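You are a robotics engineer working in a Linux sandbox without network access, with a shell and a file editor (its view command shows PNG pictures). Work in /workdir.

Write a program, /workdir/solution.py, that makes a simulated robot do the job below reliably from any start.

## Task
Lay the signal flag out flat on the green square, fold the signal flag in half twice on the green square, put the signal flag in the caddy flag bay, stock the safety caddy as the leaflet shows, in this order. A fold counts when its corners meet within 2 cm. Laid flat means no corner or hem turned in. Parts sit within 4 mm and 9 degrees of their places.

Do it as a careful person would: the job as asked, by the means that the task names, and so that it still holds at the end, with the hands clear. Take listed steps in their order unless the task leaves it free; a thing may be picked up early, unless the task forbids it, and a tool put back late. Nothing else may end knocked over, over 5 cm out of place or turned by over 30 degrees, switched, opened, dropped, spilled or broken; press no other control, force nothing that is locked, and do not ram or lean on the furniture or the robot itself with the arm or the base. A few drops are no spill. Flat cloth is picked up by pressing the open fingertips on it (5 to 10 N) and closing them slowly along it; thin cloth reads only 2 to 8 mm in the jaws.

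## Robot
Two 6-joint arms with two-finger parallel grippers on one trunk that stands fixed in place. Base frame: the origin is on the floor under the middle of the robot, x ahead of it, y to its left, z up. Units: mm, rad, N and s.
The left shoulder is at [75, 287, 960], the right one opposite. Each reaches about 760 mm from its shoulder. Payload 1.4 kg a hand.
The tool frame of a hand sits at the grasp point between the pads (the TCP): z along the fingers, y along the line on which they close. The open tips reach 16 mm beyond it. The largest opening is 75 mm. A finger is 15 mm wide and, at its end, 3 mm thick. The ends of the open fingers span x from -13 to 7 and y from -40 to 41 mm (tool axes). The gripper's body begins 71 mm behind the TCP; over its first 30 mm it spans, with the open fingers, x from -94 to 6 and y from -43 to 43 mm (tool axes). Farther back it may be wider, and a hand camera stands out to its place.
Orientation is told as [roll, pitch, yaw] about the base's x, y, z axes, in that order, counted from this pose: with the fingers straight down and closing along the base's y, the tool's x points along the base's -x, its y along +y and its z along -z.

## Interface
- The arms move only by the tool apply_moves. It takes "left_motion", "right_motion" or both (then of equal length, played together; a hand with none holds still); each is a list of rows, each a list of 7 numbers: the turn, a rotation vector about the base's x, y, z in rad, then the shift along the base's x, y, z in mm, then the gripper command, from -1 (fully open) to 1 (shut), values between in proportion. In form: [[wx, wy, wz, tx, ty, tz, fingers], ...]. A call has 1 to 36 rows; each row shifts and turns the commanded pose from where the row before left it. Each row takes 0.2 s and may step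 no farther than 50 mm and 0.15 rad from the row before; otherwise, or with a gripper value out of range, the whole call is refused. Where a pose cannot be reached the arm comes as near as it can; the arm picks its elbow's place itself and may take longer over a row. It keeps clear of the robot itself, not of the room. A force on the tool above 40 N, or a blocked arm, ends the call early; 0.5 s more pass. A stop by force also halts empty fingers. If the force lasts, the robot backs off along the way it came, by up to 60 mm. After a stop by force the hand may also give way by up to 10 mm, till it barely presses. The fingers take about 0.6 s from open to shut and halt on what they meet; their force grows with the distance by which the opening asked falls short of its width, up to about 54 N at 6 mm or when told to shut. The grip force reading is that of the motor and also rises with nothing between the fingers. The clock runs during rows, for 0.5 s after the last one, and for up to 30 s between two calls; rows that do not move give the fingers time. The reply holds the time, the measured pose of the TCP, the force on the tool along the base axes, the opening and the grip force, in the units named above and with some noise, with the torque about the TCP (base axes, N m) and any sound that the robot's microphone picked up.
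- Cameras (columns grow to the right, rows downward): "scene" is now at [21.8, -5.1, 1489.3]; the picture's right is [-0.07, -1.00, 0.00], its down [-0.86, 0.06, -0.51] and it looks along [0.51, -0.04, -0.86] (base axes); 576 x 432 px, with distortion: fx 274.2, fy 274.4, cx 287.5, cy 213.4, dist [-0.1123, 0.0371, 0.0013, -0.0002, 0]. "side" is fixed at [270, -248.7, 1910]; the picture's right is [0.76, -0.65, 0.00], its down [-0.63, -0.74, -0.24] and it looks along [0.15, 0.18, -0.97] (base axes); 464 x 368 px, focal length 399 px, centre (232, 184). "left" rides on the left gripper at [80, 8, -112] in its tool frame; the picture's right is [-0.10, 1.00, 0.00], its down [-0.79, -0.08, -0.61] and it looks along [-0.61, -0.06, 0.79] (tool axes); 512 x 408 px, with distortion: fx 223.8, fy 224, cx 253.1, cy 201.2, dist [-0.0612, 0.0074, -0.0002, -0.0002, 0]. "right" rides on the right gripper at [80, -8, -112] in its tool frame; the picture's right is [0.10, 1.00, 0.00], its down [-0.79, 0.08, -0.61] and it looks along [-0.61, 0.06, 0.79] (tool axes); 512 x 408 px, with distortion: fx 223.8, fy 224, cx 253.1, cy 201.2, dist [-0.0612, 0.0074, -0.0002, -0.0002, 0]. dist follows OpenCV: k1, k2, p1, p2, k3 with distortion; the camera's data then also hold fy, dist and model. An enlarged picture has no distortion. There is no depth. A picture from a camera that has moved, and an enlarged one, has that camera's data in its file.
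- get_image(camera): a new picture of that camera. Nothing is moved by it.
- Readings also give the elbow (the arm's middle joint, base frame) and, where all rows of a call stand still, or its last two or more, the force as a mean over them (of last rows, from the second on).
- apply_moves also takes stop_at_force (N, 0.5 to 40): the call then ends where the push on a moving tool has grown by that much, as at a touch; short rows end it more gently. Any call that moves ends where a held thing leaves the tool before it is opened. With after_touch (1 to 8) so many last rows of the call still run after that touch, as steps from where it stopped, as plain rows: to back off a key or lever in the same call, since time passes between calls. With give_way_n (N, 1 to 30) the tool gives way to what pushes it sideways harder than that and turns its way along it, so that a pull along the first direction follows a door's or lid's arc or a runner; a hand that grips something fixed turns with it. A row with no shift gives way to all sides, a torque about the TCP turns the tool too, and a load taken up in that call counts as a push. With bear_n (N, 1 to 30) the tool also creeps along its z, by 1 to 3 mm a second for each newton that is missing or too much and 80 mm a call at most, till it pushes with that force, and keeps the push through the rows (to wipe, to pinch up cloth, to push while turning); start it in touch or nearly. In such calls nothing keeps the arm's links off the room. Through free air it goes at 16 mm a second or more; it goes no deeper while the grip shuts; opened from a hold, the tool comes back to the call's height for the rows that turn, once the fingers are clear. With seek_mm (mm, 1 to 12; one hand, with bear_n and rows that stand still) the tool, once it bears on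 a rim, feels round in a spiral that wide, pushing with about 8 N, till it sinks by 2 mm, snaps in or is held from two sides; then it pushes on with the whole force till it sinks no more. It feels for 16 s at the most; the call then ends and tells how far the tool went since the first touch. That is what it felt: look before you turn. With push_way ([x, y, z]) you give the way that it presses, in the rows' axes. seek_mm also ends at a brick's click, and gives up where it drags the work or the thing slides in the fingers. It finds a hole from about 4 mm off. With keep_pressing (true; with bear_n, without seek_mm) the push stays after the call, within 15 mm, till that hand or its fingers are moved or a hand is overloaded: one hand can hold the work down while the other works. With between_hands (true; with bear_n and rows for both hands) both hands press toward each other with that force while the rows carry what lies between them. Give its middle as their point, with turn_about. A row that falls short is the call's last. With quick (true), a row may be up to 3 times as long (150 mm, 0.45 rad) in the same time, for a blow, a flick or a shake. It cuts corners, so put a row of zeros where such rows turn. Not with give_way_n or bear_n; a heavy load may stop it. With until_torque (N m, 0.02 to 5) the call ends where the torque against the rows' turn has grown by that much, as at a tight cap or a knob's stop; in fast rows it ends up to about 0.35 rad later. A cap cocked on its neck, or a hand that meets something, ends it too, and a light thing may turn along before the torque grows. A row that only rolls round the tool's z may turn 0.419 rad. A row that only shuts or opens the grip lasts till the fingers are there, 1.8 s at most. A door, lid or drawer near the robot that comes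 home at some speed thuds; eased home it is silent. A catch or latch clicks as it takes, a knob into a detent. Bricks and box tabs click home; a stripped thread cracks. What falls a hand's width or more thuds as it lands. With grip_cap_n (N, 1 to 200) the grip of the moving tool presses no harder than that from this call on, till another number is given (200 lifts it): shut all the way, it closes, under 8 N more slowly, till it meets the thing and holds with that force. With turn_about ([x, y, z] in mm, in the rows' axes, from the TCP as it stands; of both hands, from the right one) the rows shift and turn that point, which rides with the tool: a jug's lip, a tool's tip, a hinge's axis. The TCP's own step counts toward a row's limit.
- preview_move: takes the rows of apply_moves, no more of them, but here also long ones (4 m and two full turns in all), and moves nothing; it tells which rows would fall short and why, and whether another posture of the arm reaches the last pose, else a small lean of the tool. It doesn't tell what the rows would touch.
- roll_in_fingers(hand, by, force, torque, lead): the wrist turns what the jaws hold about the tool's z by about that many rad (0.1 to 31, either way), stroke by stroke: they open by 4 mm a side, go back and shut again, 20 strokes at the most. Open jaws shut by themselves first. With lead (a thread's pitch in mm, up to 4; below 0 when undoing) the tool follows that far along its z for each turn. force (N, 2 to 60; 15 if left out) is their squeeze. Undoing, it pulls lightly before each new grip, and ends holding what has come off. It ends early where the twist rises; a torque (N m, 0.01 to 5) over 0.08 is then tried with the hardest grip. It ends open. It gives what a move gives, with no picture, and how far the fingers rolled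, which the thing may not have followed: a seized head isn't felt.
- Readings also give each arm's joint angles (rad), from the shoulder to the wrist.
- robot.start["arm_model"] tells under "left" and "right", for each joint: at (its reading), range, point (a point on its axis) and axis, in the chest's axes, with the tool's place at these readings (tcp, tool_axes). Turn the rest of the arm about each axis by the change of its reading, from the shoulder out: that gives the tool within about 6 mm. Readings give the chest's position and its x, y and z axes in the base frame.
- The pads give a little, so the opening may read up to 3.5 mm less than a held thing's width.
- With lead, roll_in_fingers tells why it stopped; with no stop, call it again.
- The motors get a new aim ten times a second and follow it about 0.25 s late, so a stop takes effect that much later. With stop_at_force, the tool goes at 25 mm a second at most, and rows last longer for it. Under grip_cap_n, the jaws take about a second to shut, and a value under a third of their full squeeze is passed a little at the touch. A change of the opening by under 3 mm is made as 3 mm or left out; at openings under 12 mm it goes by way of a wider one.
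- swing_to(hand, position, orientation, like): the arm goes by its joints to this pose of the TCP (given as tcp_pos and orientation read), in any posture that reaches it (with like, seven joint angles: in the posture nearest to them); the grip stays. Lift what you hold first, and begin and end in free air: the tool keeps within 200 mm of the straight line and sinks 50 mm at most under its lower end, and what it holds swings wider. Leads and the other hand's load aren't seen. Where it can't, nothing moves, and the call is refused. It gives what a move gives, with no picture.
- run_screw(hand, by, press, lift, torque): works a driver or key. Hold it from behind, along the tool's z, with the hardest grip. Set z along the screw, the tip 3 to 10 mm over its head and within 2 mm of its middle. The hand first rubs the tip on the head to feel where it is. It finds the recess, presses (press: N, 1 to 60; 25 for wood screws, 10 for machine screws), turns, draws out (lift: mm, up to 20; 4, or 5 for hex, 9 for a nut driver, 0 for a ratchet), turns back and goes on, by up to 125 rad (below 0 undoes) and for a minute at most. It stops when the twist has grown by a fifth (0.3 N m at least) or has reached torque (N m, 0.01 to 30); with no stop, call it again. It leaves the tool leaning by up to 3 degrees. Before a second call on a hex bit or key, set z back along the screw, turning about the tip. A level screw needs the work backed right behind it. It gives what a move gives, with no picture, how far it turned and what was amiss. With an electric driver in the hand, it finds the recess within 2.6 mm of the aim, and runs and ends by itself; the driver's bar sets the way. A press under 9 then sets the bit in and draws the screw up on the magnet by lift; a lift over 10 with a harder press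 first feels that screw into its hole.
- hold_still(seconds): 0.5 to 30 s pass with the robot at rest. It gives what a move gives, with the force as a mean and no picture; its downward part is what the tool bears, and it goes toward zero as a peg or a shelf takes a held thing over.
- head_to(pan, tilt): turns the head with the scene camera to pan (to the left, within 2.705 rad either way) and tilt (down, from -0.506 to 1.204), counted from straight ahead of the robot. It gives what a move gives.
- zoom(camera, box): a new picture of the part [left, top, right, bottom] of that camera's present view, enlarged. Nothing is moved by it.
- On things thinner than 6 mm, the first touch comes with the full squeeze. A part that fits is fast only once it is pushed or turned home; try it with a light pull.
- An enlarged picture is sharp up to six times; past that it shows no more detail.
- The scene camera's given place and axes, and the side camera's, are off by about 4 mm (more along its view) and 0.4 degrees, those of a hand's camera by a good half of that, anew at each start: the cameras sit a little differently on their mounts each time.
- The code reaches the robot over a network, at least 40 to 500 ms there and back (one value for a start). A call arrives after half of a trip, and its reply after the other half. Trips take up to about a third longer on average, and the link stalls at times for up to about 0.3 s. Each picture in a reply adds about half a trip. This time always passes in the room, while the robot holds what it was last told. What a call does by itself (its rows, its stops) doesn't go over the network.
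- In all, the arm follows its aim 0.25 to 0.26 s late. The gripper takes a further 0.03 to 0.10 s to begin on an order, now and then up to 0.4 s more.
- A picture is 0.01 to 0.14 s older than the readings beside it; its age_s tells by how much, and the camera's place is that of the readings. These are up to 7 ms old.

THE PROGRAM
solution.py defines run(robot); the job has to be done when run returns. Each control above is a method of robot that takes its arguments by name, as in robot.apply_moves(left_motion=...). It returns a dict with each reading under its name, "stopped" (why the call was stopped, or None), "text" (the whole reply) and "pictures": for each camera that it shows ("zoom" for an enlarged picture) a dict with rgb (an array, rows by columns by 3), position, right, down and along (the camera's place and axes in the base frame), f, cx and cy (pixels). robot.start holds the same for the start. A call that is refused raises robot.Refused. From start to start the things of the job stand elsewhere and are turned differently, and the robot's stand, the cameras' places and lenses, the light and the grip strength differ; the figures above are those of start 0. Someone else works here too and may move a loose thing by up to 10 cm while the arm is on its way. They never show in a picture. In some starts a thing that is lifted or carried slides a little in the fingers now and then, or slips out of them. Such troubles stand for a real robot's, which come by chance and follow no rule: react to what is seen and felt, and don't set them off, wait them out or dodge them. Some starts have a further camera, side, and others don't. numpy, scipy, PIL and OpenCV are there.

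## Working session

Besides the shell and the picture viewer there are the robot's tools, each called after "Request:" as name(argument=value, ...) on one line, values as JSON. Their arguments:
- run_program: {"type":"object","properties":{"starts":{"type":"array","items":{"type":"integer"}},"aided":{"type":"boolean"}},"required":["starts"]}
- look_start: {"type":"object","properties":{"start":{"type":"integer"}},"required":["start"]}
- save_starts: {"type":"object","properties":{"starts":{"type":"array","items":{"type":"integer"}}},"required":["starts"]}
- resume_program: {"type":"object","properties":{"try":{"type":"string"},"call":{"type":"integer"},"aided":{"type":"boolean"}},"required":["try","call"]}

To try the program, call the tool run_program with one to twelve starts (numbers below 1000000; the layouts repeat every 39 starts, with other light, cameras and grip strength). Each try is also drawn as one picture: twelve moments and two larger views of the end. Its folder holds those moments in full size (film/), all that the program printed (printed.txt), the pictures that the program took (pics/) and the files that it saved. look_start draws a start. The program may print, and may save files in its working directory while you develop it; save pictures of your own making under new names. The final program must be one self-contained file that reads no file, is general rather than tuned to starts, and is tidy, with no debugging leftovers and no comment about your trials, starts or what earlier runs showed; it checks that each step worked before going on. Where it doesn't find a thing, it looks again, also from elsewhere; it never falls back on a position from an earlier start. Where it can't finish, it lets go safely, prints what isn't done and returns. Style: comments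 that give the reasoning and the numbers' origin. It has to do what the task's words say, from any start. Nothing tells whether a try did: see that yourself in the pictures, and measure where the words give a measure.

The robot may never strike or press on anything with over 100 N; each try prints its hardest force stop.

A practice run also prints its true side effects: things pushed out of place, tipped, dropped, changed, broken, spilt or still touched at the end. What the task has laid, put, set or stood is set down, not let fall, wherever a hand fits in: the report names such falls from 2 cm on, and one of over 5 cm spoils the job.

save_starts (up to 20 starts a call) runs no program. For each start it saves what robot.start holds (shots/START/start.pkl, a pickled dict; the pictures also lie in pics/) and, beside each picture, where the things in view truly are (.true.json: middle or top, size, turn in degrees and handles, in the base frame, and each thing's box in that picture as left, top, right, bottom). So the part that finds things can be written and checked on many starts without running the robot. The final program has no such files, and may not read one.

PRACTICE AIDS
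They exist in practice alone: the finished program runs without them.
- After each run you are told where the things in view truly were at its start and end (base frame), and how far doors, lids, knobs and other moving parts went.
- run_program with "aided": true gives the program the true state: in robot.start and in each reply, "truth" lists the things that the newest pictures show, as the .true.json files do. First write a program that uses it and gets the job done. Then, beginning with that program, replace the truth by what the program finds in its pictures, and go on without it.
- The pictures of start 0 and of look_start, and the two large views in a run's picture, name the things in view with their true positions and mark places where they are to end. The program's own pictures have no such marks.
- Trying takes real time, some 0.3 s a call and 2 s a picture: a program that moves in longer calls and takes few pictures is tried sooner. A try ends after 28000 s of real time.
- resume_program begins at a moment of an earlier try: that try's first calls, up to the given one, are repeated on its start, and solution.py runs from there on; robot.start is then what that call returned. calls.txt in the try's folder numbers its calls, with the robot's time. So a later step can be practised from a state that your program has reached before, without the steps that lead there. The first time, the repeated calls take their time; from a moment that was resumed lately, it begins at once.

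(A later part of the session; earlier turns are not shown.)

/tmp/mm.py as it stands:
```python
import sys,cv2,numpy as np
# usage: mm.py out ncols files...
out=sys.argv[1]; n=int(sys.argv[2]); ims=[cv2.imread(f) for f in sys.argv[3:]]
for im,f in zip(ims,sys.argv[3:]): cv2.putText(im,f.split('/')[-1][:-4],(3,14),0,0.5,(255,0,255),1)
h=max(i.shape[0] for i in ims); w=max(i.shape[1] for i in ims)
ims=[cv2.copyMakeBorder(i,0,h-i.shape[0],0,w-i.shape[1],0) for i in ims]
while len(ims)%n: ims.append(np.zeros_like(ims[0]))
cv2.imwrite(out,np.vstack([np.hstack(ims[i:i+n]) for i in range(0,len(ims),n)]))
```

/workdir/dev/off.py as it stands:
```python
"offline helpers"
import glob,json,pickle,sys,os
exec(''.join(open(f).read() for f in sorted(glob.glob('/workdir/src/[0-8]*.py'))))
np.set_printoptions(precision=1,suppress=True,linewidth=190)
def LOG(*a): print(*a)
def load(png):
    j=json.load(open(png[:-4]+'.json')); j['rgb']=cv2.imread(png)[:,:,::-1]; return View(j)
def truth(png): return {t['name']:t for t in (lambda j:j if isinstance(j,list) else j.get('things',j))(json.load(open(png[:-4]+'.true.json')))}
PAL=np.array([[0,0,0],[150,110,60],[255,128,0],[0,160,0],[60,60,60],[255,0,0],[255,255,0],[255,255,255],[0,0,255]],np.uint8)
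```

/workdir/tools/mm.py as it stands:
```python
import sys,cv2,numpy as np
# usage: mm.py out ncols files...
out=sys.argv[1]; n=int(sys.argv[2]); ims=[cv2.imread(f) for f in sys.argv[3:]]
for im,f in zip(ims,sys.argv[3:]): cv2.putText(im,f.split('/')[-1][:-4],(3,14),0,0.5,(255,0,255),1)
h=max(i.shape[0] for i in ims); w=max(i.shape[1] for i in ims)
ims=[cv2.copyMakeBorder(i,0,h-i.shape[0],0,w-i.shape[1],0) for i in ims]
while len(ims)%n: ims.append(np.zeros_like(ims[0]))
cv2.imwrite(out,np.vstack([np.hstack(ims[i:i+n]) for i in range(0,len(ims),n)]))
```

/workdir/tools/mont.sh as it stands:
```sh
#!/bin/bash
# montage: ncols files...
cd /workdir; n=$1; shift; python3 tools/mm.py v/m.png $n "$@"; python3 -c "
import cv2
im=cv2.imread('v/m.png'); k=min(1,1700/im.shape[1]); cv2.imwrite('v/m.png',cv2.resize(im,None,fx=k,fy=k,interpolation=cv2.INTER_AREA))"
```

```bash
cd /workdir; cat dev/kept.py; cat > /tmp/scan.py <<'E'
import glob,pickle,re,numpy as np,os
for d in sorted(glob.glob('/workdir/runs/1[012][0-9]_start*')):
    last={}
    for f in sorted(glob.glob(d+'/s[0-9]*.pkl')):
        try: v,t=pickle.load(open(f,'rb'))
        except Exception as e: continue
        for k,x in t.items():
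            if 'centre' not in x or k=='signal flag': continue
            c=np.array(x['centre'])
            if k in last and np.linalg.norm((c-last[k][0])[:2])>12 and (abs(c[2]-last[k][0][2])<2 or k=='safety caddy') and c[2]<815:
                print(os.path.basename(d),last[k][1],os.path.basename(f),k,np.round(c-last[k][0]),x.get('tilt'))
            last[k]=c,os.path.basename(f)
E
python3 /tmp/scan.py | head -50; grep -l "left the tool" runs/12[5-8]_start*/log.txt; grep -B3 -A1 "left the tool" runs/12[78]_start*/log.txt | cut -c1-200 | head -60
```

```text
exec(open('/workdir/dev/off.py').read())
def kept(png):
    d,T=pickle.load(open(png[:-4]+'.pkl','rb')); v=object.__new__(View); vars(v).update(d); v.rgb=cv2.imread(png)[:,:,::-1].copy(); v.classes=colour_classes(v.rgb); v.smooth=cv2.GaussianBlur(v.rgb.astype(np.float32),(0,0),.7); return v,T
if __name__=='__main__':
  for k in range(5):
    f=glob.glob('runs/125_start0/s*_hand%d.png'%k)[0]; v,_=kept(f); P,A,g=pickle.load(open('runs/125_start0/hand%d.pkl'%k,'rb'))
    im=(255*(v.rgb[:,:,::-1]/255.)**.55).astype(np.uint8).copy(); e=A.T@(v.p-P); print(k,im.shape,e,g); ax=int(np.argmax(abs(e)))
    for a in range(-120,121,20):
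        for z in range(-180,21,20):
            q=np.array([a,0,z]) if ax==1 else np.array([-3+min(0,z)*0,a,z])
            u=v.project(P+A@q); cv2.circle(im,tuple(np.round(u).astype(int)),2 if a and z else 3,(0,0,255) if a and z else (255,0,0),-1)
    cv2.imwrite('v/h%d.png'%k,im)
def unflat(o):
    if isinstance(o,(list,tuple)): return type(o)(unflat(x) for x in o)
    if isinstance(o,dict):
        if '__robot__' in o: return None
        if '__cls__' in o:
            x=object.__new__(globals()[o['__cls__']]); vars(x).update(unflat(o['d'])); return x
        return {k:unflat(v) for k,v in o.items()}
    return o
def state(d,last=False):
    f=sorted(glob.glob(d+'/state_*.pkl'),key=lambda f:int(f.split('_')[-1][:-4])); return unflat(pickle.load(open(f[-1 if last else 0],'rb')))
127_start2 s097_over_shear_pin_tube.pkl s110_p_spare_plug_tube.pkl shear pin tube [-16.   4.   0.] 0
runs/126_start2/log.txt
runs/126_start3/log.txt
runs/127_start1/log.txt
runs/128_start10/log.txt
runs/127_start1/log.txt- 397 #251 at grip [ 0.07 -1.13 -1.03] [ 0.15 -0.32 -0.66]
runs/127_start1/log.txt- 399 #252 gripped 36.7 [-0.97  0.43  2.  ] [ 0.08 -0.74 -1.92]
runs/127_start1/log.txt- 399 #252 carry at 55
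runs/127_start1/log.txt: 402 #254 STOPPED stopped in row 8 (right hand): the held thing left the tool; the commanded pose is now the measured one
runs/127_start1/log.txt- 402 #254 LOST patch tub
--
runs/128_start10/log.txt- 334 #139 at grip [-0.54 -0.33  0.27] [ 1.12  0.54 -0.  ]
runs/128_start10/log.txt- 336 #140 gripped 34.4 [-1.42  0.84  2.03] [ 0.48 -1.36  0.25]
runs/128_start10/log.txt- 336 #140 carry at 145
runs/128_start10/log.txt: 339 #142 STOPPED stopped in row 1 (right hand): the held thing left the tool; the commanded pose is now the measured one
runs/128_start10/log.txt- 339 #142 LOST large bung
--
runs/128_start10/log.txt- 373 #155 at grip [-0.36 -0.05  0.35] [ 0.38 -0.04  0.  ]
runs/128_start10/log.txt- 374 #156 gripped 33.7 [-0.62  0.33  0.69] [ 0.45 -0.07 -0.37]
runs/128_start10/log.txt- 375 #156 carry at 145
runs/128_start10/log.txt: 378 #158 STOPPED stopped in row 1 (right hand): the held thing left the tool; the commanded pose is now the measured one
runs/128_start10/log.txt- 378 #158 LOST large bung
--
runs/128_start10/log.txt- 435 #180 at grip [0.5  0.16 0.44] [ 0.32  0.19 -2.01]
runs/128_start10/log.txt- 437 #181 gripped 23.9 [-0.24  0.06  1.66] [ 0.3   0.36 -0.06]
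runs/128_start10/log.txt- 437 #181 carry at 75
runs/128_start10/log.txt: 441 #183 STOPPED stopped in row 6 (right hand): the held thing left the tool; the commanded pose is now the measured one
runs/128_start10/log.txt- 441 #183 LOST medium bung
```

```bash
cd /workdir; ls runs/127_start1/s2[5-9]*.png runs/128_start1/s*p_*.png runs/128_start10/s*parts.png; tools/mont.sh 3 runs/127_start1/s258_parts.png runs/127_start1/s261_parts.png runs/128_start10/s187_parts.png $(ls runs/128_start2/s*p_shear*.png runs/128_start2/s*p_spare*.png runs/128_start2/s*p_patch*.png | head -3)
```

```text
runs/127_start1/s258_parts.png
runs/127_start1/s261_parts.png
runs/127_start1/s264_parts.png
runs/127_start1/s267_parts.png
runs/128_start1/s034_p_flashlight.png
runs/128_start1/s057_p_signal_horn.png
runs/128_start1/s099_p_shear_pin_tube.png
runs/128_start1/s124_p_spare_plug_tube.png
runs/128_start1/s147_p_large_bung.png
runs/128_start10/s031_parts.png
runs/128_start10/s146_parts.png
runs/128_start10/s162_parts.png
runs/128_start10/s165_parts.png
runs/128_start10/s168_parts.png
runs/128_start10/s171_parts.png
runs/128_start10/s187_parts.png
runs/128_start10/s190_parts.png
runs/128_start10/s193_parts.png
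runs/128_start10/s196_parts.png
```

View /workdir/v/m.png

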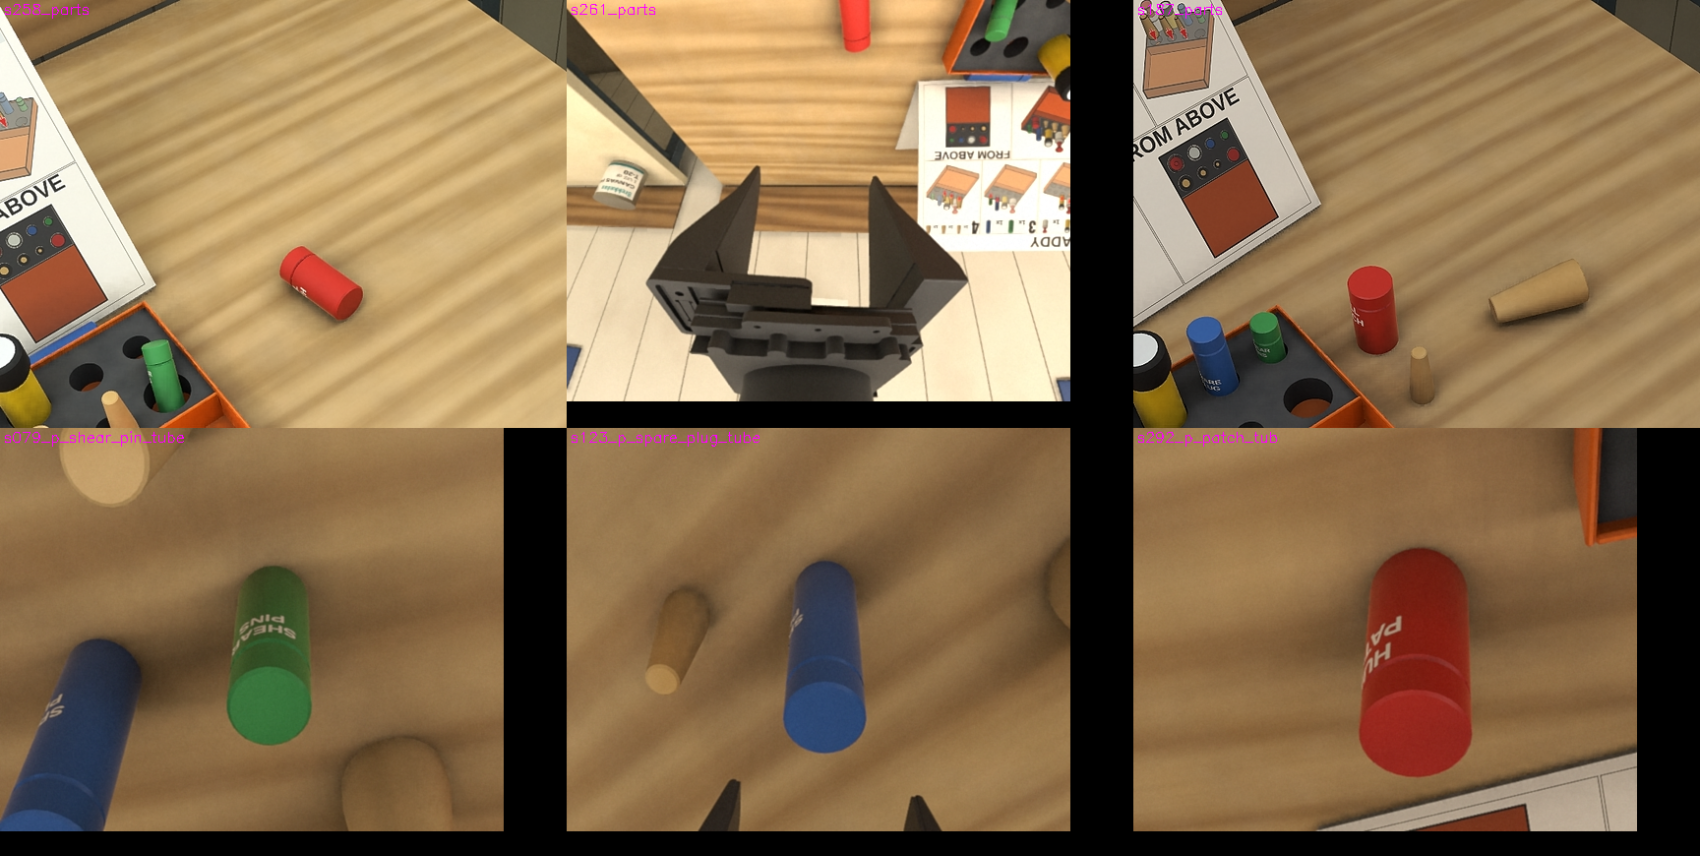

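```bash
cd /workdir; cat dev/off.py; python3 - <<'E'
import pickle
for f in ('runs/127_start1/s258_parts.pkl','runs/128_start10/s187_parts.pkl','runs/128_start10/s162_parts.pkl'):
    v,t=pickle.load(open(f,'rb')); print(f)
    for k,x in t.items():
        if 'tilt' in x and x['tilt']>5: print(x)
E
```

```text
"offline helpers"
import glob,json,pickle,sys,os
exec(''.join(open(f).read() for f in sorted(glob.glob('/workdir/src/[0-8]*.py'))))
np.set_printoptions(precision=1,suppress=True,linewidth=190)
def LOG(*a): print(*a)
def load(png):
    j=json.load(open(png[:-4]+'.json')); j['rgb']=cv2.imread(png)[:,:,::-1]; return View(j)
def truth(png): return {t['name']:t for t in (lambda j:j if isinstance(j,list) else j.get('things',j))(json.load(open(png[:-4]+'.true.json')))}
PAL=np.array([[0,0,0],[150,110,60],[255,128,0],[0,160,0],[60,60,60],[255,0,0],[255,255,0],[255,255,255],[0,0,255]],np.uint8)
runs/127_start1/s258_parts.pkl
{'name': 'spare plug tube', 'centre': [624.0, -107.0, 754.0], 'size': [27.0, 26.0, 100.0], 'yaw': 180.0, 'tilt': 90, 'foot_top_z': [735.0, 772.0]}
{'name': 'shear pin tube', 'centre': [521.0, -171.0, 777.0], 'size': [23.0, 22.0, 70.0], 'yaw': 146.0, 'tilt': 39, 'foot_top_z': [742.0, 813.0]}
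{'name': 'patch tub', 'centre': [538.0, -346.0, 759.0], 'size': [38.0, 37.0, 76.0], 'yaw': 99.0, 'tilt': 90, 'foot_top_z': [733.0, 785.0]}
runs/128_start10/s187_parts.pkl
{'name': 'large bung', 'centre': [488.0, -496.0, 757.0], 'size': [41.0, 41.0, 85.0], 'yaw': -22.0, 'tilt': 96, 'foot_top_z': [727.0, 788.0]}
{'name': 'medium bung', 'centre': [276.0, -403.0, 753.0], 'size': [31.0, 31.0, 72.0], 'yaw': -37.0, 'tilt': 96, 'foot_top_z': [732.0, 775.0]}
runs/128_start10/s162_parts.pkl
{'name': 'large bung', 'centre': [488.0, -496.0, 757.0], 'size': [41.0, 41.0, 85.0], 'yaw': -22.0, 'tilt': 96, 'foot_top_z': [727.0, 788.0]}
```

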